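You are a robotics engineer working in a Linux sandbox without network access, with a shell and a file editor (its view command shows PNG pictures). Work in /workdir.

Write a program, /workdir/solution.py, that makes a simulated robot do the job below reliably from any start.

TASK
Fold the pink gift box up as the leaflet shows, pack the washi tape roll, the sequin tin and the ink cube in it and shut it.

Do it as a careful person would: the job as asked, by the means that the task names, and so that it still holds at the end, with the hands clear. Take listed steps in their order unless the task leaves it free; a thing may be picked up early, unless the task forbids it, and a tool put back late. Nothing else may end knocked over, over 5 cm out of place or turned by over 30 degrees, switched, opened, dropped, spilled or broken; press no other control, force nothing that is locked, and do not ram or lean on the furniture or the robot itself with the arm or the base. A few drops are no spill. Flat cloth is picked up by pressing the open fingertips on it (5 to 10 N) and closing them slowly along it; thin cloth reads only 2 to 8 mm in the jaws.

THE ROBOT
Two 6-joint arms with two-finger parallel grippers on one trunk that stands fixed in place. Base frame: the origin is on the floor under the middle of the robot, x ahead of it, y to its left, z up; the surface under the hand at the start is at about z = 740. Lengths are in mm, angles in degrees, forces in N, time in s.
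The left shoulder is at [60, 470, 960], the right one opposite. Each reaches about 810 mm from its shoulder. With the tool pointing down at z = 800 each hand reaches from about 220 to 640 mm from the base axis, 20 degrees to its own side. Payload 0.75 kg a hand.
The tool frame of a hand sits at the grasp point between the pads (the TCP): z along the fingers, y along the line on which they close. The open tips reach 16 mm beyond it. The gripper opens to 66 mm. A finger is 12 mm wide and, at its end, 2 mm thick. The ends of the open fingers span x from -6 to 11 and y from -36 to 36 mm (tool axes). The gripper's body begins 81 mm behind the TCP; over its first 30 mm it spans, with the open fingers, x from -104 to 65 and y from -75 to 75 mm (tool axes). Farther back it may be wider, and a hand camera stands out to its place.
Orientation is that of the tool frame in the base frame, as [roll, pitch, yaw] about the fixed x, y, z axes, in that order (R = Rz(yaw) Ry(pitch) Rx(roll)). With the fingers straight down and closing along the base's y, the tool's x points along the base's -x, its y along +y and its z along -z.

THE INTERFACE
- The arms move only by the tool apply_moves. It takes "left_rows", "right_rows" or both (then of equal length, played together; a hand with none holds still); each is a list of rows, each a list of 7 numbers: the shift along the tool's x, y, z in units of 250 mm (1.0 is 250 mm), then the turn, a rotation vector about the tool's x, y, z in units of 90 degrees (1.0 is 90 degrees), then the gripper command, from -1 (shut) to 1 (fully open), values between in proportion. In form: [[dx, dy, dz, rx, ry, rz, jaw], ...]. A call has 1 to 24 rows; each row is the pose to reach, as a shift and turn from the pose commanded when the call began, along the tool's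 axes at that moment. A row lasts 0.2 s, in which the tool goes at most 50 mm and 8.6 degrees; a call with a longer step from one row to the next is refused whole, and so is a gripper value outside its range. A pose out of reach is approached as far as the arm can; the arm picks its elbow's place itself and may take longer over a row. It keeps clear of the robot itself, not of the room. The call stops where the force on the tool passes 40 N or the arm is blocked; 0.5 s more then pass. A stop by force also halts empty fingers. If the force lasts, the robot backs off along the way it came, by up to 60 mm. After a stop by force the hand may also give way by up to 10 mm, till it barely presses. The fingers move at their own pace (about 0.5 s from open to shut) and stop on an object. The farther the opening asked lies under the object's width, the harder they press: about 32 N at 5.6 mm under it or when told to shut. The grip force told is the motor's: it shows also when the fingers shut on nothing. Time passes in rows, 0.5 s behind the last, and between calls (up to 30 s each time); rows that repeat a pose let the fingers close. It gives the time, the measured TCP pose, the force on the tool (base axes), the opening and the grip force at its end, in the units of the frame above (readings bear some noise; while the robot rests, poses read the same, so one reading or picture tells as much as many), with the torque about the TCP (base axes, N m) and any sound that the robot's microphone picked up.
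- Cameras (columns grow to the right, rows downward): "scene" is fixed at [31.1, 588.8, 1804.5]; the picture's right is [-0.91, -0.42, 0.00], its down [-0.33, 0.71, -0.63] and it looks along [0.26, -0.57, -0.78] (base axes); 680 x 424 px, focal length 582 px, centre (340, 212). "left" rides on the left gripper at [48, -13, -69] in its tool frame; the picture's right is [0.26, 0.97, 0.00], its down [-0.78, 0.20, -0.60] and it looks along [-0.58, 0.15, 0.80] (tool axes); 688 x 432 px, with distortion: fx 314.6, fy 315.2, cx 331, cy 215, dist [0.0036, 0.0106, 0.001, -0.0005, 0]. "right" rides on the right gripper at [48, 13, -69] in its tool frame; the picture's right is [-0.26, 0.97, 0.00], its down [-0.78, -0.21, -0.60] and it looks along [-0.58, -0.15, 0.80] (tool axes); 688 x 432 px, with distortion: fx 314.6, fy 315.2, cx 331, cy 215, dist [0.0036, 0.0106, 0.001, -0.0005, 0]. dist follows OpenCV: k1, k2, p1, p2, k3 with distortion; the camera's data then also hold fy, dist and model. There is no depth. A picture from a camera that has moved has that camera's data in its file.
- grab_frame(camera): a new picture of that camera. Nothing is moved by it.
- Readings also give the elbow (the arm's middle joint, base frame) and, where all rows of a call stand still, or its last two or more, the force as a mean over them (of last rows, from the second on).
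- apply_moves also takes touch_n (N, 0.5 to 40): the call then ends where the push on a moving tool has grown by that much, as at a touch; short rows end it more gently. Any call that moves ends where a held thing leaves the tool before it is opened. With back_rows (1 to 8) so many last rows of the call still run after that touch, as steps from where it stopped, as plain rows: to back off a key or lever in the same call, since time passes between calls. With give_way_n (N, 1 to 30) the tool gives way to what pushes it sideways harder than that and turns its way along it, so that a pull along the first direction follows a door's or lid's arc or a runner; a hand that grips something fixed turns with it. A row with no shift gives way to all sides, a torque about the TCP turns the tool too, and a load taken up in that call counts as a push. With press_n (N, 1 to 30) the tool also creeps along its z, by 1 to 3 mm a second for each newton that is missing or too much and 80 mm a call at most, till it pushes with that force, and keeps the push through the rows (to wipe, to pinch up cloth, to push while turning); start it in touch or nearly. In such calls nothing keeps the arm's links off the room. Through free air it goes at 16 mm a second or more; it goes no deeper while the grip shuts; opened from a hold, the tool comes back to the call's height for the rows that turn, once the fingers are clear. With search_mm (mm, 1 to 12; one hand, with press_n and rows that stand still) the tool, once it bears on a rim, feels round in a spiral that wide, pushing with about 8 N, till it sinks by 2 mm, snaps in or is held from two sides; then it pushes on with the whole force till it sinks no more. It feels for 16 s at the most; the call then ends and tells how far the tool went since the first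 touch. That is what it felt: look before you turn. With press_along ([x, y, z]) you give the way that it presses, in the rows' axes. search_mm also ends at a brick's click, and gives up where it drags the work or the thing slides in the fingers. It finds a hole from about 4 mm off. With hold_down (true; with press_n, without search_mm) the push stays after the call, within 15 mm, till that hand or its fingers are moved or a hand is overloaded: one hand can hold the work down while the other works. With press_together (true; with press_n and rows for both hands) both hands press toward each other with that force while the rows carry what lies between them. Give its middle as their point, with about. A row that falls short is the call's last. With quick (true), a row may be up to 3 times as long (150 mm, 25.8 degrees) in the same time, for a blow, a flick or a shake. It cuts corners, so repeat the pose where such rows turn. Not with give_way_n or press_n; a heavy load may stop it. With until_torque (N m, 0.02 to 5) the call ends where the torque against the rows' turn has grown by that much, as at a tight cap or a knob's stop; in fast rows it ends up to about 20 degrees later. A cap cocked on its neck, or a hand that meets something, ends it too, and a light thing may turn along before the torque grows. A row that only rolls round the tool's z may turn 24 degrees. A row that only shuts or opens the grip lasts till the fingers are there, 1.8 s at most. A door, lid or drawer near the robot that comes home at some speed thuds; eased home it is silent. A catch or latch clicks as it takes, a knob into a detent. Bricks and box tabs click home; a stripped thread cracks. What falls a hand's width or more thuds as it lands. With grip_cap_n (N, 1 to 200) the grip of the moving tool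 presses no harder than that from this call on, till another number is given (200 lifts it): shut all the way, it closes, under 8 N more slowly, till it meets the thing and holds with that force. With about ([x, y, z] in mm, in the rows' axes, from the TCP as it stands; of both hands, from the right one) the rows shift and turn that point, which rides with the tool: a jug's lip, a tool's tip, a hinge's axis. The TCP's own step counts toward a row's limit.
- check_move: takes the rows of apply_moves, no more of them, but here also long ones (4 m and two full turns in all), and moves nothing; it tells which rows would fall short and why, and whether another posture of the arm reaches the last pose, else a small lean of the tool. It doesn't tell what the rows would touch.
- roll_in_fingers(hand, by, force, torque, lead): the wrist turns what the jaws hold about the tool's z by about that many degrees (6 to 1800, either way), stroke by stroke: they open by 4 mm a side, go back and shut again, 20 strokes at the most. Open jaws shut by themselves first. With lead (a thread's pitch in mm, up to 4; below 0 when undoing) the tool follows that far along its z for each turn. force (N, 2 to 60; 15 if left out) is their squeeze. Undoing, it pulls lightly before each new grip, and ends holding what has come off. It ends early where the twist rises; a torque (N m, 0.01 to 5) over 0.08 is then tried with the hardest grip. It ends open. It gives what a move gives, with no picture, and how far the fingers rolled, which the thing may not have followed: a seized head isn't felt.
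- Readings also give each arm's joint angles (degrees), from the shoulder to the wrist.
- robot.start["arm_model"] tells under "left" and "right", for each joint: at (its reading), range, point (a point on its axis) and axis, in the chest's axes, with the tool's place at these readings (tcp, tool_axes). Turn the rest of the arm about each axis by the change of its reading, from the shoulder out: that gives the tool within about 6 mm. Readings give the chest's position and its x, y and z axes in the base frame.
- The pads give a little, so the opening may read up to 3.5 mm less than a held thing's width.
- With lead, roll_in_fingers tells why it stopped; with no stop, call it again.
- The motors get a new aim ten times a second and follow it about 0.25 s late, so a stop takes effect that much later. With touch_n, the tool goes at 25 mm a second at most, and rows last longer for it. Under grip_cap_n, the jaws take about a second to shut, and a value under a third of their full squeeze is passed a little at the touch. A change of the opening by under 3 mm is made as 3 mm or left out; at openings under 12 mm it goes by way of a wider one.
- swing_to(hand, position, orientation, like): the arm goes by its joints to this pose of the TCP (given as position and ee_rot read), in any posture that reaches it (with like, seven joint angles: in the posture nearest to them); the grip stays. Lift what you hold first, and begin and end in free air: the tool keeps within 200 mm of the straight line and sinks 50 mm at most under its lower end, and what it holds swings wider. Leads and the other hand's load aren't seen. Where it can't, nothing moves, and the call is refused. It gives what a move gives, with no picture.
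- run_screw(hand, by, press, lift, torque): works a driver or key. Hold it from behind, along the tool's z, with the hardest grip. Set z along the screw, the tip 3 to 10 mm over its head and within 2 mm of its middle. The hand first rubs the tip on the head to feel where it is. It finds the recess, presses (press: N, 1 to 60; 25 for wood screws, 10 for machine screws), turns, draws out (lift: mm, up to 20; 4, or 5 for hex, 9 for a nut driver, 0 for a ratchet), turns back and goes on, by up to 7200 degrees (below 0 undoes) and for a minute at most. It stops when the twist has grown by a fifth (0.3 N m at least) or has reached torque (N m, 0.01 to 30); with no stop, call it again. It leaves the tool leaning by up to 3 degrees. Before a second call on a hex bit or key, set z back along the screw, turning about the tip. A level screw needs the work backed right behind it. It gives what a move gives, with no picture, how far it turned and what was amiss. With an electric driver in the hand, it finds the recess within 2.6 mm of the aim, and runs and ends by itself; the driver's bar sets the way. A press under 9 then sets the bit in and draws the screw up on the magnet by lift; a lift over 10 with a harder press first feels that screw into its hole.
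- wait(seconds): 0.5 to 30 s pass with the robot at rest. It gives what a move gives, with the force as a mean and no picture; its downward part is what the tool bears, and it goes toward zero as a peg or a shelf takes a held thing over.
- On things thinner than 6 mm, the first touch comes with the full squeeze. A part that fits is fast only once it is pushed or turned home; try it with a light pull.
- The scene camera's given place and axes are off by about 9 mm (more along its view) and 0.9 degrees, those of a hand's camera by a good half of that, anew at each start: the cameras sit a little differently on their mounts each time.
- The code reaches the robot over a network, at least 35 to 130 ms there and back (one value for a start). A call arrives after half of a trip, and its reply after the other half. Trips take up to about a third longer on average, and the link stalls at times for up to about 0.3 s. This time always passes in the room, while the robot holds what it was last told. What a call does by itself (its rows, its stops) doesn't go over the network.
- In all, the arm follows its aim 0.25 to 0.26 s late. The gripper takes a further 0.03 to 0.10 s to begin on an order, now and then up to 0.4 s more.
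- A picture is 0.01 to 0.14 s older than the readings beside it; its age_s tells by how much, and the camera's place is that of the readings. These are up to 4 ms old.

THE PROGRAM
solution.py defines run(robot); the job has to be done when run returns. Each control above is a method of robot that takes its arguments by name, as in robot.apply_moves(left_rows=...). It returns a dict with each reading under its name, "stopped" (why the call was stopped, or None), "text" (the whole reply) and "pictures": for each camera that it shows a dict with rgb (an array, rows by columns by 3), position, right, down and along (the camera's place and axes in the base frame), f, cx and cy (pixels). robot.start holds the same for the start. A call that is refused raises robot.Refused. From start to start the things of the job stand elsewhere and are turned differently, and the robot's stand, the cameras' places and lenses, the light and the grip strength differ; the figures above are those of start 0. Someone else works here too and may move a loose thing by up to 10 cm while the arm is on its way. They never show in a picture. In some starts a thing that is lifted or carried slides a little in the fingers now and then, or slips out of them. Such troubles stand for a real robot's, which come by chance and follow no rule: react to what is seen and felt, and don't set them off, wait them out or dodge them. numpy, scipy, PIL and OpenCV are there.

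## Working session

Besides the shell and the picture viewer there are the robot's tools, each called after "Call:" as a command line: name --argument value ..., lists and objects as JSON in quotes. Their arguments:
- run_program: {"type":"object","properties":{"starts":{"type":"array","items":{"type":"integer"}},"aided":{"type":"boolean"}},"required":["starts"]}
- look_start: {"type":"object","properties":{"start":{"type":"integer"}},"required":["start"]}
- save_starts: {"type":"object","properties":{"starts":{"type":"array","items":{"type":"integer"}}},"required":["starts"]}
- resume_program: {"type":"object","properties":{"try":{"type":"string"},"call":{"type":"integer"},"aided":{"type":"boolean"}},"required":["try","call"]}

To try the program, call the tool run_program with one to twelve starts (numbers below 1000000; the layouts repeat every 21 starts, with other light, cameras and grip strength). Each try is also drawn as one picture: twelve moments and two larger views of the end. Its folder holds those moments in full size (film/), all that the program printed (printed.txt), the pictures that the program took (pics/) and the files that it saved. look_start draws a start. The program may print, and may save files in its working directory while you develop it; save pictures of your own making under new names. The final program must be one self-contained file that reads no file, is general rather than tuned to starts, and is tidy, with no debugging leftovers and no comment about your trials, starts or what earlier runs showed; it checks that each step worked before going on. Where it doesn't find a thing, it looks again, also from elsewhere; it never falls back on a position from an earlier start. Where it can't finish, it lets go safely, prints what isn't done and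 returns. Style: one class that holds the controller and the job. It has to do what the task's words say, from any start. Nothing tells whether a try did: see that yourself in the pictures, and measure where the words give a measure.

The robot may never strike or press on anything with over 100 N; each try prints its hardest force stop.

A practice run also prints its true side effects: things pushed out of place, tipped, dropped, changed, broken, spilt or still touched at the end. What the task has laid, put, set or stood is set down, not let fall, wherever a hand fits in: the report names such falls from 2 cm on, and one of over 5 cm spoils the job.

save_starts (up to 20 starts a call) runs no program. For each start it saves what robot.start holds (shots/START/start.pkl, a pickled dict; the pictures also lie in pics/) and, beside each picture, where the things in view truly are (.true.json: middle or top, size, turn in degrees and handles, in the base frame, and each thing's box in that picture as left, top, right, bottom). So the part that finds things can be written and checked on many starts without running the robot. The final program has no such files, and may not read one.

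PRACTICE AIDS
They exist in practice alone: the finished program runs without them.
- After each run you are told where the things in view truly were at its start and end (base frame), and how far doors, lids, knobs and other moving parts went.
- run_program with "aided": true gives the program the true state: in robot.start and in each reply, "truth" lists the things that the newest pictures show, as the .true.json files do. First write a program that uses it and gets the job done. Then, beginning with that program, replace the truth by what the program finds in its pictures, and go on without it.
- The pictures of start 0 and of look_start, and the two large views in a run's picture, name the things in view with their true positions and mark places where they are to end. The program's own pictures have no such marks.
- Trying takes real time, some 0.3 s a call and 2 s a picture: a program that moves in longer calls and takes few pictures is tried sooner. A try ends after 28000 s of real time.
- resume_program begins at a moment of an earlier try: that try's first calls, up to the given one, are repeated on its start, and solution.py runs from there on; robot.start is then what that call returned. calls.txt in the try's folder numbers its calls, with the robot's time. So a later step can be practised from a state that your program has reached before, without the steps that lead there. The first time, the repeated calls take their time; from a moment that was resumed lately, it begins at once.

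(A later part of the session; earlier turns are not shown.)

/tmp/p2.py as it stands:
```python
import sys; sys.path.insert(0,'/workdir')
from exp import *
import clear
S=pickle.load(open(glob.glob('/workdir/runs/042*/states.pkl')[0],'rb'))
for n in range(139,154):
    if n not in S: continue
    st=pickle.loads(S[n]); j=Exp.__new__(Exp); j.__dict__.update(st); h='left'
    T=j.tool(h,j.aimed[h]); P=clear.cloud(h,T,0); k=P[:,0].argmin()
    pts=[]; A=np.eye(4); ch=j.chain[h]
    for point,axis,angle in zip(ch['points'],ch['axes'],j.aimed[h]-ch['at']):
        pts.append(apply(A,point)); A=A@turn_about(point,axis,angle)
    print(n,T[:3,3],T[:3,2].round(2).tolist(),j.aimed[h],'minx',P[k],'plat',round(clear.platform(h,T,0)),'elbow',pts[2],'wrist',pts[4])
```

```bash
cd /workdir && sed -n 1,420p p2.py
```

```text
# ---------------------------------------------------------------- the job

# Between which x the box stands for work on its walls, and where (x, y, yaw) for the later steps.
FOR_NEAR, FOR_FAR, FOR_BOTH, FOR_ANY = (412, 442), (384, 414), (400, 428), (388, 438)
FOR_WINGS, FOR_FLAP, FOR_PACKING = (420, 30, -24), (410, 10, 0), (395, 25, -12)
RANGES = dict(side=(0, 110), ear=(-60, 120), front=(0, 100), rim=(0, 100), inner=(0, 100),
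              back=(0, 95), lid=(-10, 100), wing=(-10, 120), flap=(-10, 120))
SIDES, WINGS = ("near side", "far side"), ("near wing", "far wing")
EARS = ("near front ear", "near back ear", "far front ear", "far back ear")
FRONT, LID = ("front", "rim", "inner"), ("back", "lid")


class Failed(Exception):
    """A step of the job that could not be done."""


class GiftBoxJob:
    """Drives the two soft arms, keeps track of the box and does the job step by step."""

    def __init__(self, robot):
        self.robot = robot
        self.chain = {hand: arm_chain(robot.start, hand) for hand in HANDS}
        self.offset = {hand: np.zeros(6) for hand in HANDS}
        self.mount = dict(MOUNT)
        self.jaw = {hand: robot.start[hand + "_opening"] for hand in HANDS}
        self.stiction = {hand: STICTION.copy() for hand in HANDS}
        self.lead = {hand: np.zeros(6) for hand in HANDS}
        self.load = {hand: np.zeros(6) for hand in HANDS}
        self.q, self.aimed, self.order = {}, {}, {}
        self.box, self.angles = None, dict(FLAT)
        self.handle = None  # the left tool in the box frame, while it holds the front wall
        self.carrying = False
        self.eased = set()  # creases that have had their first bend
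        self.packed = {}  # the things in the box, and where they stand in it
        self.tries, self.clicks = Counter(), 0
        self.read(robot.start)
        for hand in HANDS:
            self.anchor(hand)

    # ------------------------------------------------------------ the arms

    def read(self, reply):
        self.reply = reply
        self.clicks += reply.get("text", "").count("click")
        for hand in HANDS:
            R = Rotation.from_euler("xyz", reply[hand + "_ee_rot"], degrees=True).as_matrix()
            told = np.array(reply[hand + "_joint angles"])[JOINTS]
            q, miss = inverse(self.chain[hand], pose(reply[hand + "_position"], R), told)
            self.q[hand] = q if miss < 1 and np.abs(q - told).max() < 1 else told

    def wait(self, seconds):
        self.read(self.robot.wait(seconds=seconds))

    def opening(self, hand):
        return self.reply[hand + "_opening"]

    def anchor(self, hand):
        """Take the arm to be resting, with the load that is planned for it, where it is read."""
        self.aimed[hand] = self.q[hand].copy()
        self.order[hand] = self.q[hand] + self.lead[hand] + self.strain(hand, self.q[hand], self.load[hand])

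    def strain(self, hand, q, load):
        """How far the soft joints give under a force (N) and torque (N mm) at the tool."""
        return np.degrees(load @ forward(self.chain[hand], q)[1] / 1000 / STIFFNESS)

    def exerted(self, hand, q, strain):
        """The force at the tool for which the motors work when the joints give so far."""
        J = forward(self.chain[hand], q)[1] * [[1], [1], [1], [100], [100], [100]]
        return np.linalg.solve(J @ J.T + 100 * np.eye(6), J @ (np.radians(strain) * STIFFNESS * 1000))[:3]

    def tool(self, hand, q=None):
        q = self.q[hand] if q is None else q
        return forward(self.chain[hand], q + self.offset[hand])[0]

    def joints_for(self, hand, goal, near=None):
        near = self.aimed[hand] if near is None else near
        q, miss = inverse(self.chain[hand], goal, near + self.offset[hand])
        return q - self.offset[hand], miss

    def effort(self, hand, path):
        """How hard a path is to follow from the best posture for its start, and that posture."""
        q, _ = self.joints_for(hand, path[0], np.array([55, 30, 70, 0, 40, 0.0]))
        poses = [blend(a, b, u) for a, b in zip(path, path[1:])
                 for u in np.linspace(0, 1, int(gap(a, b)[1] / 12) + 2)[1:]]
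        body = hand_spheres(hand, 0)[12:]
        room = min((room_distance(apply(T, body[:, :3])) - body[:, 3]).min() for T in path)
        best = (np.inf, None)
        for flip in (0, 180, -180):
            for turn in (0, 360, -360):
                start = q * [1, 1, 1, 1, -1 if flip else 1, 1] + [0, 0, 0, flip, 0, turn - flip]
                if np.abs(start).max() > 200 or start[4] < 0:
                    continue
                start, miss = self.joints_for(hand, path[0], start)
                cost, last = 0.3 * np.abs(start - self.aimed[hand]).sum() + abs(start[3]), start
                elbow, wrist = start[2], start[4]
                for goal in poses:
                    if miss > 3:
                        break
                    following, miss = self.joints_for(hand, goal, last)
                    cost, last = cost + np.abs(following - last).sum(), following
                    elbow, wrist = min(elbow, last[2]), min(wrist, last[4])
                cost += 8 * max(50 - elbow, 0) + 15 * max(15 - wrist, 0) + 60 * max(8 - room, 0)
                if miss <= 3 and cost < best[0]:
                    best = (cost, start)
        return best

    def choose(self, hand, choices, path_for, penalty=lambda choice: 0):
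        """The choice whose path the arm follows most easily, and the posture to start in."""
        rated = [self.effort(hand, path_for(choice)) for choice in choices]
        best = np.argmin([cost + penalty(choice) for (cost, _), choice in zip(rated, choices)])
        if rated[best][1] is None:
            raise Failed(f"the {hand} hand cannot reach {path_for(choices[0])[0][:3, 3].round()}")
        return choices[best], rated[best][1]

    def posture(self, hand, *path):
        return self.choose(hand, [path], list)[1]

    def plan(self, hand, path, speed):
        """Rows along a path: joint angles, the lead against friction, the load and the opening."""
        q, lead, load, jaw = self.aimed[hand], self.lead[hand], self.load[hand], self.jaw[hand]
        steps = []
        for goal, force, opening, firm in (p if isinstance(p, Stop) else Stop(p) for p in path):
            force, opening = np.r_[force, np.zeros(6)][:6], jaw if opening is None else opening
            first, here, u, stride = q, self.tool(hand, q), 0.0, 1.0
            while u < 1:
                v = min(1.0, u + stride)
                following, miss = ((first + (goal - first) * v, 0) if goal.ndim == 1 else
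                                   self.joints_for(hand, blend(here, goal, v), q))
                distance, angle = gap(self.tool(hand, q), self.tool(hand, following))
                excess = max(distance / (0.2 * speed), angle / min(6.0, 0.08 * speed),
                             np.abs(following - q).max() / 10, abs(opening - jaw) * (v - u) / 16,
                             np.linalg.norm((force - load)[:3]) * (v - u) / 4)
                if excess > 1 and v - u > 0.004:
                    stride = (v - u) / min(excess * 1.05, 4)
                    continue
                if miss > 8 or max(distance / 40, angle / 7.5) > 1:
                    raise Failed(f"the {hand} hand cannot reach {goal[:3, 3].round()}")
                lead = np.clip(lead + 12 * (following - q), -self.stiction[hand], self.stiction[hand])
                q, u, now = following, v, load + (force - load) * v
                if firm:
                    push = -self.exerted(hand, q, lead + self.strain(hand, q, now))[2]
                    now[2] += push - np.clip(push, *firm)
                last = steps[-1][2] if steps else self.load[hand]
                for share in np.linspace(0, 1, int(abs(now[2] - last[2]) / 6) + 2)[1:]:
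                    steps.append((q, lead, last + (now - last) * share, jaw + (opening - jaw) * v))
                stride *= min(2, 0.95 / max(excess, 0.1))
            load, jaw = force, opening
        for i in range(len(steps) - 2, -1, -1):  # the gripper leaves out changes under 3 mm
            if abs(steps[i][3] - steps[i + 1][3]) < 3.2:
                steps[i] = (*steps[i][:3], steps[i + 1][3])
        return steps

    def rows(self, hand, steps):
        """The rows of one call; the arm is then taken to aim at their end."""
        def ordered(order):
            return forward(self.chain[hand], order)[0]

        base, rows = inv(ordered(self.order[hand])), []
        for q, lead, load, jaw in steps:
            self.aimed[hand], self.lead[hand], self.load[hand], self.jaw[hand] = q, lead, load, jaw
            last, wanted = self.order[hand], q + lead + self.strain(hand, q, load)
            distance, angle = gap(ordered(last), ordered(wanted))
            self.order[hand] = last + (wanted - last) / max(1, distance / 46, angle / 8)
            step = base @ ordered(self.order[hand])
            rows.append([*step[:3, 3] / 250, *rotvec(step[:3, :3]) / 90,
                         min(jaw / 33 - 1, 1.0) if jaw >= 6 else -1.0])
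        return rows

    def move(self, speed=140, jaw=None, free=True, rest=1, options=None, **paths):
        """Take one or both hands along their paths; fails where something stops them."""
        self.jaw.update(jaw or {})
        plans = {hand: self.plan(hand, path, speed) for hand, path in paths.items()}
        count, first, slips, stopped = max(map(len, plans.values())) + rest, 0, 0, None
        while first < count and not stopped:
            rows = {hand + "_rows": self.rows(hand, (plan + plan[-1:] * count)[first:min(count, first + 24)])
                    for hand, plan in plans.items()}
            try:
                self.read(self.robot.apply_moves(**rows, **(options or {})))
                stopped = self.reply["stopped"] or ("out of reach" in self.reply["text"] and "out of reach")
            except self.robot.Refused as refusal:
                stopped = str(refusal)
            slipped = re.search(r"row (\d+).*left the tool", stopped or "")
            if slipped and not self.carrying and slips < 4:
                first, slips, stopped = first + max(int(slipped[1]) - 2, 0), slips + 1, None
                self.order.update({hand: self.q[hand].copy() for hand in plans})
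            else:
                first += 24
        for hand in plans:
            if stopped:
                self.lead[hand], self.load[hand] = np.zeros(6), np.zeros(6)
            if stopped or (free and not self.load[hand].any()):
                self.anchor(hand)
        if stopped:
            raise Failed(stopped)

    def settle(self, hand, goal, within):
        """Bring a hand accurately to a pose, aiming past it where the joints stick."""
        past, last = np.zeros(3), None
        for _ in range(5):
            distance, angle = gap(self.tool(hand), goal)
            if distance < within and angle < 1:
                break
            error = (goal - self.tool(hand))[:3, 3]
            if last is not None:
                stuck = (error * last > 0) & (np.abs(error) > 0.6 * np.abs(last))
                past = np.where(stuck, np.clip(past + error, -5, 5), 0)
            last, before = error, self.lead[hand]
            self.anchor(hand)
            self.move(speed=60, free=False, **{hand: [Stop(shifted(goal, past), self.load[hand])]})
            if not self.load[hand].any():
                turned = np.abs(self.lead[hand] - before) > 1.4 * self.stiction[hand]
                overshoot = (self.q[hand] - self.aimed[hand]) * np.sign(self.lead[hand]) * turned
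                self.stiction[hand] = np.clip(self.stiction[hand] - 0.35 * overshoot, 0.3 * STICTION, 1.5 * STICTION)
                self.lead[hand] = np.clip(self.lead[hand], -self.stiction[hand], self.stiction[hand])
                self.anchor(hand)

    def spheres(self, hand, q, opening):
        """Spheres that fill out a hand and its forearm, as their middles and radii."""
        model, T, chain = hand_spheres(hand, opening), self.tool(hand, q), self.chain[hand]
        elbow = chain["points"][2]
        for i in (1, 0):
            elbow = apply(turn_about(chain["points"][i], chain["axes"][i], q[i] - chain["at"][i]), elbow)
        if self.carrying and hand == "right":
            model = np.vstack([model, (3, 0, 12, 27)])
        forearm = np.linspace(apply(T, (0, 0, -200)), elbow, 6)[1:]
        return np.vstack([apply(T, model[:, :3]), forearm]), np.r_[model[:, 3], np.full(5, 38)]

    def clearances(self, hand, postures, opening):
        """A hand's least distances, in any of the postures, from the card, the room and the other hand."""
        other = OTHER[hand]
        theirs, sizes = self.spheres(other, self.aimed[other], self.jaw[other])
        points, radii = map(np.concatenate, zip(*(self.spheres(hand, q, opening) for q in postures)))
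        card = card_distance(panel_poses(self.angles), apply(inv(self.box), points))
        room = np.minimum(room_distance(points), points[:, 2] - TABLE_Z)
        apart = (np.linalg.norm(points[:, None] - theirs, axis=2) - sizes).min(1)
        return np.array([(distance - radii).min() for distance in (card, room, apart)])

    def route(self, hand, goal, opening):
        """Postures that lead to one, clear of everything: directly, or raised at either end."""
        def raised(q, lift):
            T = self.tool(hand, q)
            inward = unit((self.chain[hand]["points"][1] - T[:3, 3]) * (1, 1, 0))
            return self.joints_for(hand, shifted(T, lift * Z + inward * max(lift - 60, 0)), q)[0]

        start, best = self.aimed[hand], (-np.inf, None)
        needed = np.minimum(self.clearances(hand, [start, goal], opening) - 3, (22, 15, 25))
        for lifts in ((0, 0), (50, 0), (0, 50), (50, 50), (110, 50), (50, 110), (110, 110), (170, 110), (170, 170)):
            way = [start, raised(start, lifts[0]), raised(goal, lifts[1]), goal]
            postures = [q for a, b in zip(way, way[1:]) for q in np.linspace(a, b, int(np.abs(b - a).max() / 5) + 2)]
            spare = (self.clearances(hand, postures, opening) - needed).min()
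            if spare > best[0]:
                best = (spare, [q for q, lift in zip(way[1:3], lifts) if lift] + [goal])
            if spare >= 0:
                break
        return best[1]

    def swing(self, hand, posture, opening, *then):
        """Take a hand through free air to a posture, and on along a path."""
        way = self.route(hand, posture, max(opening, self.opening(hand)))
        self.move(speed=175, options=FULL_GRIP, **{hand: [Stop(q, jaw=opening) for q in way]})
        if then:
            self.move(**{hand: list(then)})

    def shut_on(self, hand, T, rest=4):
        self.move(rest=rest, options=FULL_GRIP, **{hand: [Stop(T, jaw=0)]})

    def withdraw(self, hand, distance=75):
        T = self.tool(hand)
        self.move(**{hand: [T, backed(T, distance)]})

    def park(self, hand):
        s = SIGN[hand]
        self.swing(hand, self.posture(hand, pose((330, s * 290, 980), aim(-s * 40, 15))), 66)

    def back_off(self):
        """After a mishap: ease off, loosen the fingers and draw the hands away from the work."""
        self.handle, self.carrying = None, False
        for hand in reversed(HANDS):
            T, opening = self.tool(hand), min(self.opening(hand) + 14, 66)
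            if self.box is None or T[2, 3] > TABLE_Z + 200:
                continue
            for way in ([backed(T, 60), shifted(backed(T, 60), 30 * Z)], [shifted(T, 60 * Z)]):
                try:
                    self.move(speed=80, options=FULL_GRIP, **{hand: [T, Stop(T, jaw=opening)] + way})
                    break
                except Failed:
                    T = self.tool(hand)

    # ------------------------------------------------------------ seeing

    def look(self, hand):
        view = analyse(self.robot.grab_frame(camera=hand)["pictures"][hand])
        return dict(view, hand=hand, q=self.q[hand], opening=self.opening(hand))

    def camera(self, view):
        if "hand" in view:
            return self.tool(view["hand"], view["q"]) @ self.mount[view["hand"]]
        return pose(view["position"], np.transpose([view["right"], view["down"], view["along"]]))

    def look_at(self, hand, target, heading, lean, distance, roll=0.0):
        """Take a picture of a point, from as near to the wanted place as the arm gets."""
        goal = viewpoint(hand, target, aim(heading, lean, roll), distance)
        shoulder = self.chain[hand]["points"][1]
        for _ in range(20):
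            wrist = apply(goal, (0, 0, -200)) - shoulder
            if 300 < np.linalg.norm(wrist) < 570:
                break
            goal = shifted(goal, 10 * unit(wrist * (1, 1, 0)) * np.sign(400 - np.linalg.norm(wrist)))
        self.swing(hand, self.posture(hand, goal), 66)
        return self.look(hand)

    def survey(self):
        """Find the flat blank and calibrate both arms on pictures of it."""
        views = [analyse(picture) for picture in self.robot.start["pictures"].values()]
        for _ in range(4):
            place, match = find_blank(views, [self.camera(view) for view in views])
            self.box, views = on_table(*place) if match > 0.2 else on_table(410, 40, 0), []
            for hand in HANDS:
                s = SIGN[hand]
                self.park(OTHER[hand])
                for heading, lean, distance, roll, y in ((50, 12, 290, 0, -30), (55, 25, 270, 70, -20),
                                                         (55, 25, 270, -70, -20), (80, 35, 220, 0, -20),
                                                         (25, 20, 200, 20, 0)):
                    target = apply(self.box, (0, y - 45 * (s < 0), 0))
                    views.append(self.look_at(hand, target, -s * heading, lean, distance, s * roll))
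            if self.calibrate(views):
                return
        raise Failed("the flat box was not found")

    def calibrate(self, views):
        """Fit joint offsets, camera mounts and the blank's place to pictures; true if they all agree."""
        def adopt(x):
            for hand, part in zip(HANDS, x[:24].reshape(2, 12)):
                self.offset[hand], self.mount[hand] = part[:6], nudged(MOUNT[hand], part[6:])
            self.box = on_table(*x[24:])

        def poses(view):
            return inv(self.camera(view)) @ self.box @ flat

        def errors(x):
            adopt(x)
            return np.concatenate(
                [softened(misses(view, poses(view), f), scale) / 2 for view, f in zip(views, found)]
                + [softened(fingers[hand](self.mount[hand]), 0.5) for hand in HANDS] + [x[:24] / spread])

        flat, fingers, x = stacked(FLAT), {}, np.zeros(27)
        spread = np.tile([0.7, 0.7, 0.7, 2.5, 2.5, 2.5, 5, 5, 5, 0.5, 0.5, 0.5], 2)
        for k, hand in enumerate(HANDS):
            x[12 * k + 6:12 * k + 9], fingers[hand] = fit_mount(hand, [v for v in views if v["hand"] == hand])
        adopt(x)
        x[24:] = find_blank(views, [self.camera(view) for view in views])[0]
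        found = [lock_on(view, self.camera(view)) for view in views]
        for scale in (8, 2, 0.7, 0.7):
            x = least_squares(errors, x, max_nfev=8).x
            adopt(x)
            if scale < 1:
                found = [match_edges(view, poses(view), 4) for view in views]
        return all(np.sum(np.abs(misses(view, poses(view), f)) < 2) > 0.5 * f.sought + 10
                   for view, f in zip(views, found))

    def box_view(self, hand, heading, distance=290):
        """A picture of the box from the hand's own side."""
        s, raised = SIGN[hand], self.angles["back"] + self.angles["lid"]
        if raised < 15:
            target = (0, 25 * s, 10)
        else:
            target = (0, -100, 30) if raised < 60 and hand == "right" else (0, 0, 30)
        if raised >= 60:
            heading, distance = heading + 10, distance + 50
        return self.look_at(hand, apply(self.box, target), place_of(self.box)[2] - s * heading, 18, distance)

    def fit(self, views, creases=()):
        """Fit the box to pictures; true if it matches them, and only then is the fit kept."""
        free = {name: RANGES[name.split()[-1]] for name in creases}
        place, angles, share = fit_box(views, [self.camera(v) for v in views], place_of(self.box), self.angles, free)
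        if share > 0.6:
            self.box = on_table(*place)
            self.angles = {name: float(np.clip(angles[name], *RANGES[name.split()[-1]])) for name in CREASES}
            if self.handle is not None:
                self.handle = inv(self.box) @ self.tool("left")
        return share > 0.6

    def observe(self, creases=()):
        """Find the box's place and its creases anew; the named ones may have gone anywhere."""
        hands = ("right", "right") if self.handle is not None else ("left", "right")
        hands = sorted(hands, key=lambda hand: self.tool(hand)[2, 3])
        for headings, distance in (((65, 100), 290), ((95, 60), 350), ((50, 110), 320)):
            views = [self.box_view(hand, heading, distance) for hand, heading in zip(hands, headings)]
            if self.fit(views, creases):
                return
            creases = CREASES
        raise Failed("the box was not found again")

    def glance(self, hand):
        """Check the box's place with a hand that is still looking at it; fails if the box was moved."""
        before = self.box
        if not self.fit([self.look(hand)]) or gap(before, self.box)[0] > 12:
            raise Failed("the box has moved")

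    # ------------------------------------------------------------ places on the card

    def panel(self, name, angles=None):
        return self.box @ panel_poses({**self.angles, **(angles or {})})[name]

    def crease(self, name, along, angles=None):
        """A frame on a crease: x along it, y to the panel as it lay flat, z the way it folds."""
        parent, point, axis, _ = PANELS[name]
        return self.panel(parent, angles) @ pose(
            np.r_[point, CARD / 2] + along * np.abs(axis), np.transpose([axis, np.cross(Z, axis), Z]))

    def holding(self, C, angle, reach, slant, back, off=0.0):
        """The tool pose that holds a panel from its edge, the tips so far from the crease."""
        along = np.sign(C[:3, 0] @ back) * X
        R = tool_axes(-Y * cos(slant) - along * sin(slant), Z, along)
        return C @ pose(R=rot(X, angle)) @ finger_at(R, (0, reach + 5 * abs(sin(slant)), off))

    def touching(self, name, angles, R, spot, clear=0.0, sides=(-1, 1)):
        """The tool pose at which the shut fingers, their tips over a spot of a panel, touch its outside."""
```

```bash
cd /workdir && sed -n 420,800p p2.py
```

```text
        """The tool pose at which the shut fingers, their tips over a spot of a panel, touch its outside."""
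        P = self.panel(name, angles)
        finger = finger_points(sides) @ (P[:3, :3].T @ R).T
        finger += np.r_[spot, 0] - finger[0]
        depth = finger[beyond(name, finger) <= 0, 2].max()
        return finger_at(R, apply(P, np.r_[spot, -depth - clear]))

    def on_floor(self, hand, y, lean, *places):
        """The tool, in the box frame, with its shut fingers on the floor or the flat lid; and a posture above it."""
        return self.choose(
            hand, [finger_at(aim(-SIGN[hand] * 82, lean, SIGN[hand] * roll), (0, y, 3.5)) for roll in (90, -90)],
            lambda T: [backed(self.box @ T, 75)] + [box @ T for box in (self.box, *places)])

    def pin(self, hand, y, push=20):
        """Pin the floor to the table, and let the other hand check that the box is still in place."""
        T, posture = self.on_floor(hand, y, 30)
        T = self.box @ T
        self.swing(hand, posture, 0, backed(T, 8))
        self.settle(hand, backed(T, 8), 2)
        self.move(speed=50, **{hand: [T, Stop(T, -push * Z)]})
        self.glance(OTHER[hand])

    def bring(self, place, push=10):
        """Drag the box to a place in short pulls, with one hand on its floor and one on its lid."""
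        def ways(box):
            return {hand: (box @ T - self.tool(hand))[:3, 3] * (1, 1, 0) for hand, T in holds.items()}

        goal, holds, pull = on_table(*place), {}, dict.fromkeys(HANDS, 0.4 * push)
        for hand, y in (("left", 0), ("right", -190)):
            holds[hand], posture = self.on_floor(hand, y, 20, goal)
            self.swing(hand, posture, 0)
        self.move(**{hand: [backed(self.box @ T, 8)] for hand, T in holds.items()})
        self.move(speed=40, rest=2, **{hand: [Stop(self.box @ T, -push * Z, firm=(push + 4, push + 8))]
                                       for hand, T in holds.items()})
        holds = {hand: pose(apply(inv(self.box), self.tool(hand)[:3, 3]), T[:3, :3]) for hand, T in holds.items()}
        for _ in range(24):
            farthest = max(np.linalg.norm((goal @ T - self.box @ T)[:2, 3]) for T in holds.values())
            if farthest < 3:
                break
            following = blend(self.box, goal, min(12 / farthest, 1))
            wanted, self.aimed = ways(following), dict(self.q)
            self.move(speed=40, **{hand: [Stop(following @ T, pull[hand] * way / max(np.linalg.norm(way), 4) - push * Z,
                                               firm=(push, push + 8))]
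                                   for (hand, T), way in zip(holds.items(), wanted.values())})
            short = ways(following)
            for hand in HANDS:
                pull[hand] = np.clip(pull[hand] + 0.2 * short[hand] @ unit(wanted[hand]), 0, 12)
            span = (following @ (holds["left"] - holds["right"]))[:3, 3]
            yaw = np.degrees(np.cross(span, short["right"] - short["left"])[2] / (span @ span))
            self.box = on_table(*place_of(following) + (0, 0, yaw))
            self.box = shifted(self.box, -sum(ways(self.box).values()) / 2)
        self.aimed = dict(self.q)
        self.move(speed=80, **{hand: [Stop(self.tool(hand), -push * Z), self.tool(hand), backed(self.tool(hand), 80)]
                               for hand in HANDS})

    # ------------------------------------------------------------ sides, ears and front wall

    def pinch_up(self, name):
        """Raise a side or the inner wall off the table between a fingertip behind its crease and one on its edge.

        The first pinch only eases the crease, so that the next one takes the edge higher up the finger.
        """
        if name == "rim":
            along, width, behind, lean, back, first, most = 0, 49.5, 5, 0, X, 36, 44
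        else:
            along, width, behind, lean, back, first, most = 35, 45, 7, 20, Y, 20, 54
        start = min(self.angles[name] + (self.angles["inner"] if name == "rim" else 0), 15)
        tilt, squeeze = (min(58 - start, most), 12) if name in self.eased else (first, 8)
        C = self.crease(name, along)
        back, heel, wide = C[:3, :3].T @ self.box[:3, :3] @ back, np.array([0, -behind, CARD / 2]), width + behind

        def at(angle, out=0.0, height=0.0):
            span = rot(X, angle) @ (0, width, -CARD / 2) - heel
            slant = np.interp(angle, (30, 56), (lean, min(lean, 6)))
            R = tool_axes(np.cross(unit(span), X) * cos(slant) - np.sign(back[0]) * X * sin(slant), span, back)
            finger = (8 if lean else 3, -np.sign(R[:, 1] @ span) * np.linalg.norm(span) / 2, TIP)
            return C @ placed(R, finger, heel + (0, out, height + width * max(-sin(angle), 0)))

        def pressed(angle, push, out=0.0):
            T, force = at(angle, out), -push * C[:3, 2]
            bearing = heel + np.interp(angle, (-3, 0, 3), (wide, 0.35 * wide, 0)) * Y
            twist = np.cross(apply(C, bearing) - T[:3, 3], force) + np.clip(angle, 0, 20) * 6 * C[:3, 0]
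            return Stop(T, np.r_[force, twist], firm=(push + 6, push + 12) if push > 10 else None)

        self.swing("left", self.posture("left", at(-1, 2, 60), at(0), at(tilt)), wide + 4, at(-1, 2, 7))
        self.settle("left", at(-1, 2, 4), 0.8)
        self.glance("right")
        self.move(speed=25, left=[pressed(-1, 3, 2), pressed(0, 15, 2)])
        self.move(jaw={"left": 0}, rest=2, options={"grip_cap_n": squeeze}, left=[pressed(0, 15, 0.5)])
        C = shifted(C, (self.tool("left") - at(0))[:3, 3] * (1, 1, 0))
        for angles in np.array_split(np.linspace(1.5, tilt, int(tilt / 1.8)), int(tilt / 16)):
            self.move(speed=80, left=[pressed(a, 15, np.interp(a, (0, 30, 55), (0, 1, -2))) for a in angles])
            if self.opening("left") < width - 10:
                raise Failed("the edge slipped from the fingers")
        self.wait(4)
        self.eased.add(name)
        rest = max(0.62 * (start + tilt - 11) - start, 0)
        self.angles[name] += rest
        self.move(speed=90, left=[pressed(a, 10) for a in np.linspace(tilt, rest + 4, 4)])
        self.move(speed=90, rest=2, jaw={"left": self.opening("left") + 6}, left=[at(rest, 2, 1)])
        self.move(speed=90, left=[at(rest, 2, 8), Stop(at(max(rest - 8, 0), 0, 65), jaw=wide + 12)])

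    def stand_side(self, name, width=45):
        """Take a half-raised side between the fingers and turn it past upright."""
        C, start = self.crease(name, 42), self.angles[name]
        steep = np.clip(start + 25, 68, 90)
        depth = min((width * sin(start) - 3) / sin(steep), width - 21)
        wide = min(depth * np.tan(np.radians(steep - start)) + 22, 60)

        def around(slant, angle, opening, clear=0.0):
            turn = steep - angle
            return Stop(self.holding(C, steep, width * cos(turn) - depth, slant, Y,
                                     opening / 2 - width * sin(turn) - CARD / 2 - clear), jaw=opening)

        def held(slant, angle):
            return self.holding(C, angle, width - depth, slant, Y)

        def path_for(way):
            return [backed(around(way[0], start, wide, 9).pose, depth + 18), held(way[0], steep), held(*way)]

        (slant, top), posture = self.choose("left", [(s, top) for s in range(-8, 49, 8) for top in (120, 110)],
                                            path_for, lambda way: 3 * abs(way[0] - 8) - 15 * way[1])
        self.swing("left", posture, wide, around(slant, start, wide, 9))
        way = [around(slant, a, depth * np.tan(np.radians(steep - a)) + CARD) for a in np.linspace(start, steep, 4)]
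        self.move(speed=50, rest=3, left=way[:-1] + [way[-1]._replace(jaw=0)])
        self.move(speed=110, rest=12, left=[Stop(held(slant, a), -2 * Z) for a in np.linspace(steep, top, 6)])
        self.angles[name] = 0.6 * (top - 11)
        self.move(speed=110, left=[held(slant, a) for a in np.linspace(top, 76, 5)]
                  + [Stop(held(slant, 76), jaw=30), backed(held(slant, 76), depth + 35)])

    def press_side(self, name, top):
        """Push a standing side in to an angle; from nearly down on the floor it springs back upright.

        One finger pushes; the other hooks the side's edge, so that the first cannot slide to the crease.
        """
        self.pin("right", -30)
        start, sx = self.angles[name], np.sign(PANELS[name][1][0])

        def at(R, angle, force=0.0, clear=0.0, opening=13):
            outward = R[:, 1] * np.sign(R[:, 1] @ self.box[:3, 0]) * sx
            T = self.touching(name, {name: angle}, R, (sx * 114.5, 35), clear, [np.sign(R[:, 1] @ outward)])
            return Stop(shifted(T, -outward * opening / 2), force * self.panel(name, {name: angle})[:3, 2], opening)

        R, posture = self.choose("left", [self.box[:3, :3] @ aim(-90, 30, roll) for roll in (90, -90)], lambda R: [
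            shifted(at(R, start).pose, 45 * Z), at(R, start).pose, at(R, top).pose])
        self.swing("left", posture, 30, at(R, start, 0, 9, 30))
        self.settle("left", at(R, start, 0, 9, 30).pose, 2)
        self.move(speed=60, left=[at(R, a, np.interp(a - start, (0, 10, 60), (0, 2, 5)), 0, 13 if a > 80 else 22)
                                  for a in np.linspace(start, min(top, 135), 8)])
        if top > 135:
            for angle, force in zip(np.r_[np.linspace(135, top, 4)[1:], top, top, top], range(10, 26, 3)):
                self.move(speed=40, rest=2, left=[at(R, angle, force)])
                if (at(R, top).pose - self.tool("left"))[:3, 3] @ self.panel(name, {name: top})[:3, 2] < 1:
                    break
            self.wait(5)
            self.angles.update({name: sprung_back(top) - 5, **{e: -30 for e in EARS if PANELS[e][0] == name}})
        else:
            self.settle("left", at(R, top).pose, 1)
        last = at(R, 91.5, 0, 10).pose
        self.move(speed=80, left=[at(R, a).pose for a in np.linspace(top, 102, 5) if a > 100] + [last])
        self.settle("left", last, 1)
        self.move(left=[Stop(last, jaw=20), shifted(last, 45 * Z)])
        self.withdraw("right")

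    def fold_ear(self, name, top):
        """Sweep an ear in with one finger and squeeze it towards its wall with the other."""
        sx, sy = np.sign(PANELS[name][3][0])
        hand = "left" if sy > 0 else "right"
        self.pin(OTHER[hand], 15 * sy)
        start, wall = self.angles[name], PANELS[name][0]

        def at(bearing, angle, force=0.0, clear=0.0):
            R = self.box[:3, :3] @ aim(np.degrees(np.arctan2(-sy * sin(bearing), -sx * cos(bearing))), 52)
            side = np.sign(R[:, 1] @ self.box[:3, 0]) * sx
            outward, opening = side * R[:, 1], np.interp(angle, (0, 50), (14, 48))
            spot = sx * 92, sy * np.interp(angle, (-30, 0), (120, 107))
            if angle > 100:
                finger = apply(self.touching(name, {name: angle}, R, spot, 0, [-side]), finger_points([0]))
                for opening in np.arange(12, 60, 0.25):
                    other = apply(inv(self.panel(wall)), finger + opening * outward)
                    if not ((beyond(wall, other) <= 1.5) & (other[:, 2] > 0)).any():
                        break
                opening += np.interp(angle, (90, 115, 157), (5, 1, -1.5))
            push = force * self.panel(name, {name: angle})[:3, 2]
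            push -= np.interp(angle, (105, 125), (0, 1)) * (push @ outward) * outward
            T = self.touching(name, {name: angle}, R, spot, clear, [-side])
            return Stop(shifted(T, outward * opening / 2), push, opening)

        def path_for(bearing):
            first = at(bearing, start, 0, 8).pose
            return [shifted(first, 65 * Z), first] + [at(bearing, a).pose for a in (20, 65, top) if a > start]

        bearing, posture = self.choose(hand, range(80, 121, 10), path_for, lambda bearing: 4 * abs(bearing - 90))
        first = at(bearing, start, 0, 8)
        self.swing(hand, posture, first.jaw, first)
        self.settle(hand, first.pose, 2)
        for part in (np.linspace(start, 50, 8), np.linspace(60, 110, 6), np.linspace(118, top, 5)):
            if part[-1] > start:
                self.move(speed=60, **{hand: [at(bearing, a, 1 + a / 50) for a in part if a >= start]})
        self.settle(hand, at(bearing, top).pose, 1.5)
        self.wait(5)
        self.angles[name] = sprung_back(top)
        way = [at(bearing, a, f) for a, f in zip(np.linspace(top, 75, 6), np.linspace(3.5, 0, 6))]
        self.move(speed=80, **{hand: way + [shifted(way[-1].pose, 60 * Z)]})
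        self.withdraw(OTHER[hand])

    def across_front(self, lean):
        return self.box[:3, :3] @ tool_axes(-Z * cos(lean) - Y * sin(lean), Y * cos(lean) - Z * sin(lean), -X)

    def under_front(self, name, angles, reach, lean, opening, force, clear=0.0):
        """The inner finger against the outside of the front or the inner wall, so far from its crease."""
        R = self.across_front(lean)
        T = self.touching(name, angles, R, (0, PANELS[name][1][1] + reach), clear)
        T = shifted(T, Z * max(0, TABLE_Z + 2 - apply(T, finger_points())[:, 2].min()))
        outward = R[:, 1] * np.sign(R[:, 1] @ self.box[:3, 1])
        return Stop(shifted(T, outward * opening / 2), force * self.panel(name, angles)[:3, 2], opening)

    def raise_front(self):
        """Stand the front wall up again after it has sunk with the inner wall bent over."""
        self.pin("right", -40, 18)
        way = [self.under_front("front", {"front": a}, 38, 52, 0, a / 30)
               for a in np.linspace(self.angles["front"], 92, 7)]
        outside = shifted(way[0].pose, self.box[:3, :3] @ (0, 25, 0))
        self.swing("left", self.posture("left", shifted(outside, 50 * Z), way[0].pose, way[-1].pose), 0, outside)
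        self.settle("left", outside, 1.5)
        self.move(speed=70, left=way)
        self.wait(5)
        self.angles["front"] = 52
        self.move(left=[shifted(way[-1].pose, self.box[:3, :3] @ (0, 45, z)) for z in (-10, 50)])
        self.withdraw("right")

    def roll_front(self):
        """Raise the front wall and roll the inner wall down over the ears."""
        self.pin("right", -40, 18)
        front, start, B = self.angles["front"], self.angles["rim"] + self.angles["inner"], self.box[:3, :3]

        def shape(front, roll):
            roll = max(roll, start)
            rim = min(roll - np.interp(start, (10, 30, 100), (10, 20, 70)), 90)
            return {"front": front, "rim": rim, "inner": roll - rim}

        def pushing(front, roll, *how):
            return self.under_front("inner", shape(front, roll), *how)

        def astride(front, roll, reach, force, spare, clear=0.0):
            angles = shape(front, roll)
            tip = apply(self.panel("inner", angles), (0, 123.3 + reach, -clear))
            local = apply(inv(self.panel("front", angles)), tip)
            R, opening = self.across_front(90 - front), local[2] + spare
            return Stop(finger_at(R, tip, -np.sign(R[:, 1] @ B[:, 1]) * opening / 2),
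                        B @ (0, spare / 3 * (force > 0), -force), opening)

        if start > 60:
            outside = astride(front, start, 30, 0, 12, 14).pose
            rising = [astride(a, start, 30, 0, 0, 4) for a in np.linspace(front, 90, 4)]
        else:
            lean = np.interp(front, (30, 60, 90), (52, 42, 18))
            outside = (pushing(front, start, 28, lean, 0, 0, 10).pose if front >= 10 else
                       shifted(pushing(0, start, 30, 52, 0, 0, 3).pose, B @ (0, 25, 4)))
            rising = [pushing(*p) for p in (
                (0, start, 28, 52, 0, 0.5), (15, start + 10, 22, 52, 0, 1), (30, start + 15, 17, 52, 0, 1.5),
                (45, start + 18, 14, 48, 14, 2), (60, start + 20, 13, 42, 30, 2.5), (78, start + 22, 13, 36, 36, 3.5),
                (90, start + 30, 15, 30, 40, 6), (90, 80, 19, 18, 46, 7), (90, 105, 24, 6, 50, 6))
                if p[0] >= min(front, 90) - 10]
        down = [astride(90, *p) for p in ((122, 30, 4, 6), (138, 29, 4, 2), (152, 28, 3, 0))]
        self.swing("left", self.posture("left", shifted(outside, 50 * Z), outside, rising[-1].pose, down[-1].pose),
                   min(rising[0].jaw * 1.3, 66), outside)
        self.settle("left", outside, 1.5)
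        for part in (rising[:-3], rising[-3:-2], rising[-2:-1], rising[-1:], down[:1], down[1:2], down[2:]):
            self.move(speed=70, free=False, left=part or [outside])
        self.load["left"], self.clicks = np.zeros(6), 0
        self.anchor("left")
        self.seat_tabs()

    def on_front(self, y, z):
        return finger_at(self.across_front(0), apply(self.box, (0, y, z)))

    def press_front_home(self):
        """Go astride the standing front wall once more and seat its tabs."""
        self.pin("right", -40, 18)
        self.swing("left", self.posture("left", self.on_front(60, 90), self.on_front(60, 14)), 40,
                   self.on_front(60, 58))
        self.settle("left", self.on_front(60, 58), 1.5)
        self.seat_tabs()

    def seat_tabs(self):
        """Squeeze the inner wall against the front wall and push its tabs down into their slots."""
        at, B, pin = self.on_front, self.box[:3, :3], self.tool("right")
        self.move(speed=50, left=[Stop(at(60, 20), jaw=31), at(60, 14)])
        self.settle("left", at(60, 12), 1.5)
        self.move(speed=50, rest=6, options={"grip_cap_n": 25},
                  left=[Stop(at(62, 12), jaw=26), Stop(at(66, 12), jaw=0)])
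        for push in (6, 12, 18):
            if self.opening("left") < 10.5:
                break
            self.move(speed=50, rest=3, left=[Stop(at(67, 12), B @ (0, push, 0))],
                      right=[Stop(pin, B @ (0, -0.7 * push, -22))])
        self.angles.update(front=90, rim=92, inner=87)
        self.move(speed=50, rest=6, options={"grip_cap_n": 10}, left=[Stop(at(68, 11), B @ (0, 4, -22))])
        self.move(speed=50, left=[at(68, 8)], right=[Stop(pin, -18 * Z)])
        self.move(speed=80, options=FULL_GRIP, left=[Stop(at(66, 12), jaw=24), at(66, 58)])
        self.move(speed=80, left=[Stop(at(66, 56), jaw=0)])
        self.settle("left", at(66, 54), 1.5)
        self.move(speed=50, rest=3, left=[at(66, 50), Stop(at(66, 49), -10 * Z)])
        self.move(left=[at(66, 50), at(66, 90)])
        self.withdraw("right")

    # ------------------------------------------------------------ back wall, wings and flap

    def take_front(self):
        """Take the box by its double front wall with the left hand."""
        T = self.box @ finger_at(tool_axes(X * sin(38) - Z * cos(38), Y, -X), (0, 68, 20))
        above = shifted(T, 34 * Z)
        self.swing("left", self.posture("left", shifted(T, 80 * Z), T), 32, above)
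        self.settle("left", above, 1.5)
        self.move(speed=70, left=[T])
        self.settle("left", T, 1.5)
        self.shut_on("left", T)
        if not 4 < self.opening("left") < 14:
            raise Failed("the front wall was missed")
        self.handle = inv(self.box) @ self.tool("left")

    def let_go_of_front(self):
        T = self.box @ self.handle
        self.handle = None
        self.move(speed=90, left=[T, Stop(T, jaw=26), shifted(T, 70 * Z)])

    def slide_to(self, place):
        """Slide the box by its front wall to a place and hold it down there."""
        if self.handle is None:
            self.take_front()
        goal = on_table(*place)
        self.move(speed=60, left=[blend(self.box, goal, u) @ self.handle for u in np.linspace(0, 1, 5)])
        self.box = goal
        self.settle("left", goal @ self.handle, 1.5)
        self.move(left=[Stop(goal @ self.handle, -12 * Z)])
        if self.opening("left") < 4:
            raise Failed("the front wall slipped from the fingers")

    def raise_back(self):
        """Tip the box till its lid can be taken, set it down again and lift the back wall upright."""
        goal, shares = on_table(410, 0, 0), np.linspace(0, 1, 16)

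        def tipped(angle):
            return self.box @ turn_about(np.array([0, 73, 0.0]), X, -angle)

        def held(slant, box, back, lid, flap, out=0.0):
            C = self.crease("flap", -10, {"back": back, "lid": lid})
            return backed(box @ inv(self.box) @ self.holding(C, flap, 13, slant, -X), out)

        slant, posture = self.choose("right", range(0, 41, 10), lambda s: [
            held(s, tipped(15), -3, 0, 17, 60), held(s, tipped(15), -3, 0, 17), held(s, goal, 91, 22, -13)])
        first = held(slant, tipped(15), -3, 0, 17)
        self.move(speed=60, left=[tipped(15 * u) @ self.handle for u in shares[::5]])
        self.swing("right", posture, 50, first)
        self.settle("right", first, 2)
        self.shut_on("right", first, 3)
        self.move(left=[tipped(15 - 15 * u) @ self.handle for u in shares],
                  right=[held(slant, tipped(15 - 15 * u), 28 * u - 3, 10 * u, 17 - 14 * u) for u in shares])
        places = [blend(self.box, goal, u) for u in shares]
        self.move(left=[Stop(box @ self.handle, -4 * Z) for box in places],
                  right=[held(slant, box, 25 + 45 * u, 10 + 4 * u, 3 - 8 * u) for box, u in zip(places, shares)])
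        self.box = goal
        self.angles.update(back=44, lid=8)
        self.slide_to(place_of(goal))
        self.move(speed=110, right=[held(slant, goal, 70 + 21 * u, 14 + 8 * u, -5 - 8 * u) for u in shares[::5]])
        self.wait(5)
        self.move(speed=110, right=[held(slant, goal, 91 - 43 * u, 22 - 16 * u, 13 * u - 13) for u in shares[::3]]
                  + [Stop(held(slant, goal, 48, 6, 0), jaw=40), held(slant, goal, 48, 6, 0, 55)])

    def turn_leaf(self, name, along, reach, back, slants, top, give=0):
        """Take a wing or the flap of the raised lid and turn it in, while the lid's creases give way so far."""
        start, rest = self.angles[name], sprung_back(top)

        def held(slant, angle, out=0.0):
            share = np.clip((angle - rest) / (top - rest), 0, 1)
            C = self.crease(name, along, {crease: self.angles[crease] - give * share for crease in LID})
            return backed(self.holding(C, angle, reach, slant, back), out)

        slant, posture = self.choose("right", slants, lambda s: [held(s, start, 55)] + [
            held(s, a) for a in np.linspace(start, top, 6)])
```

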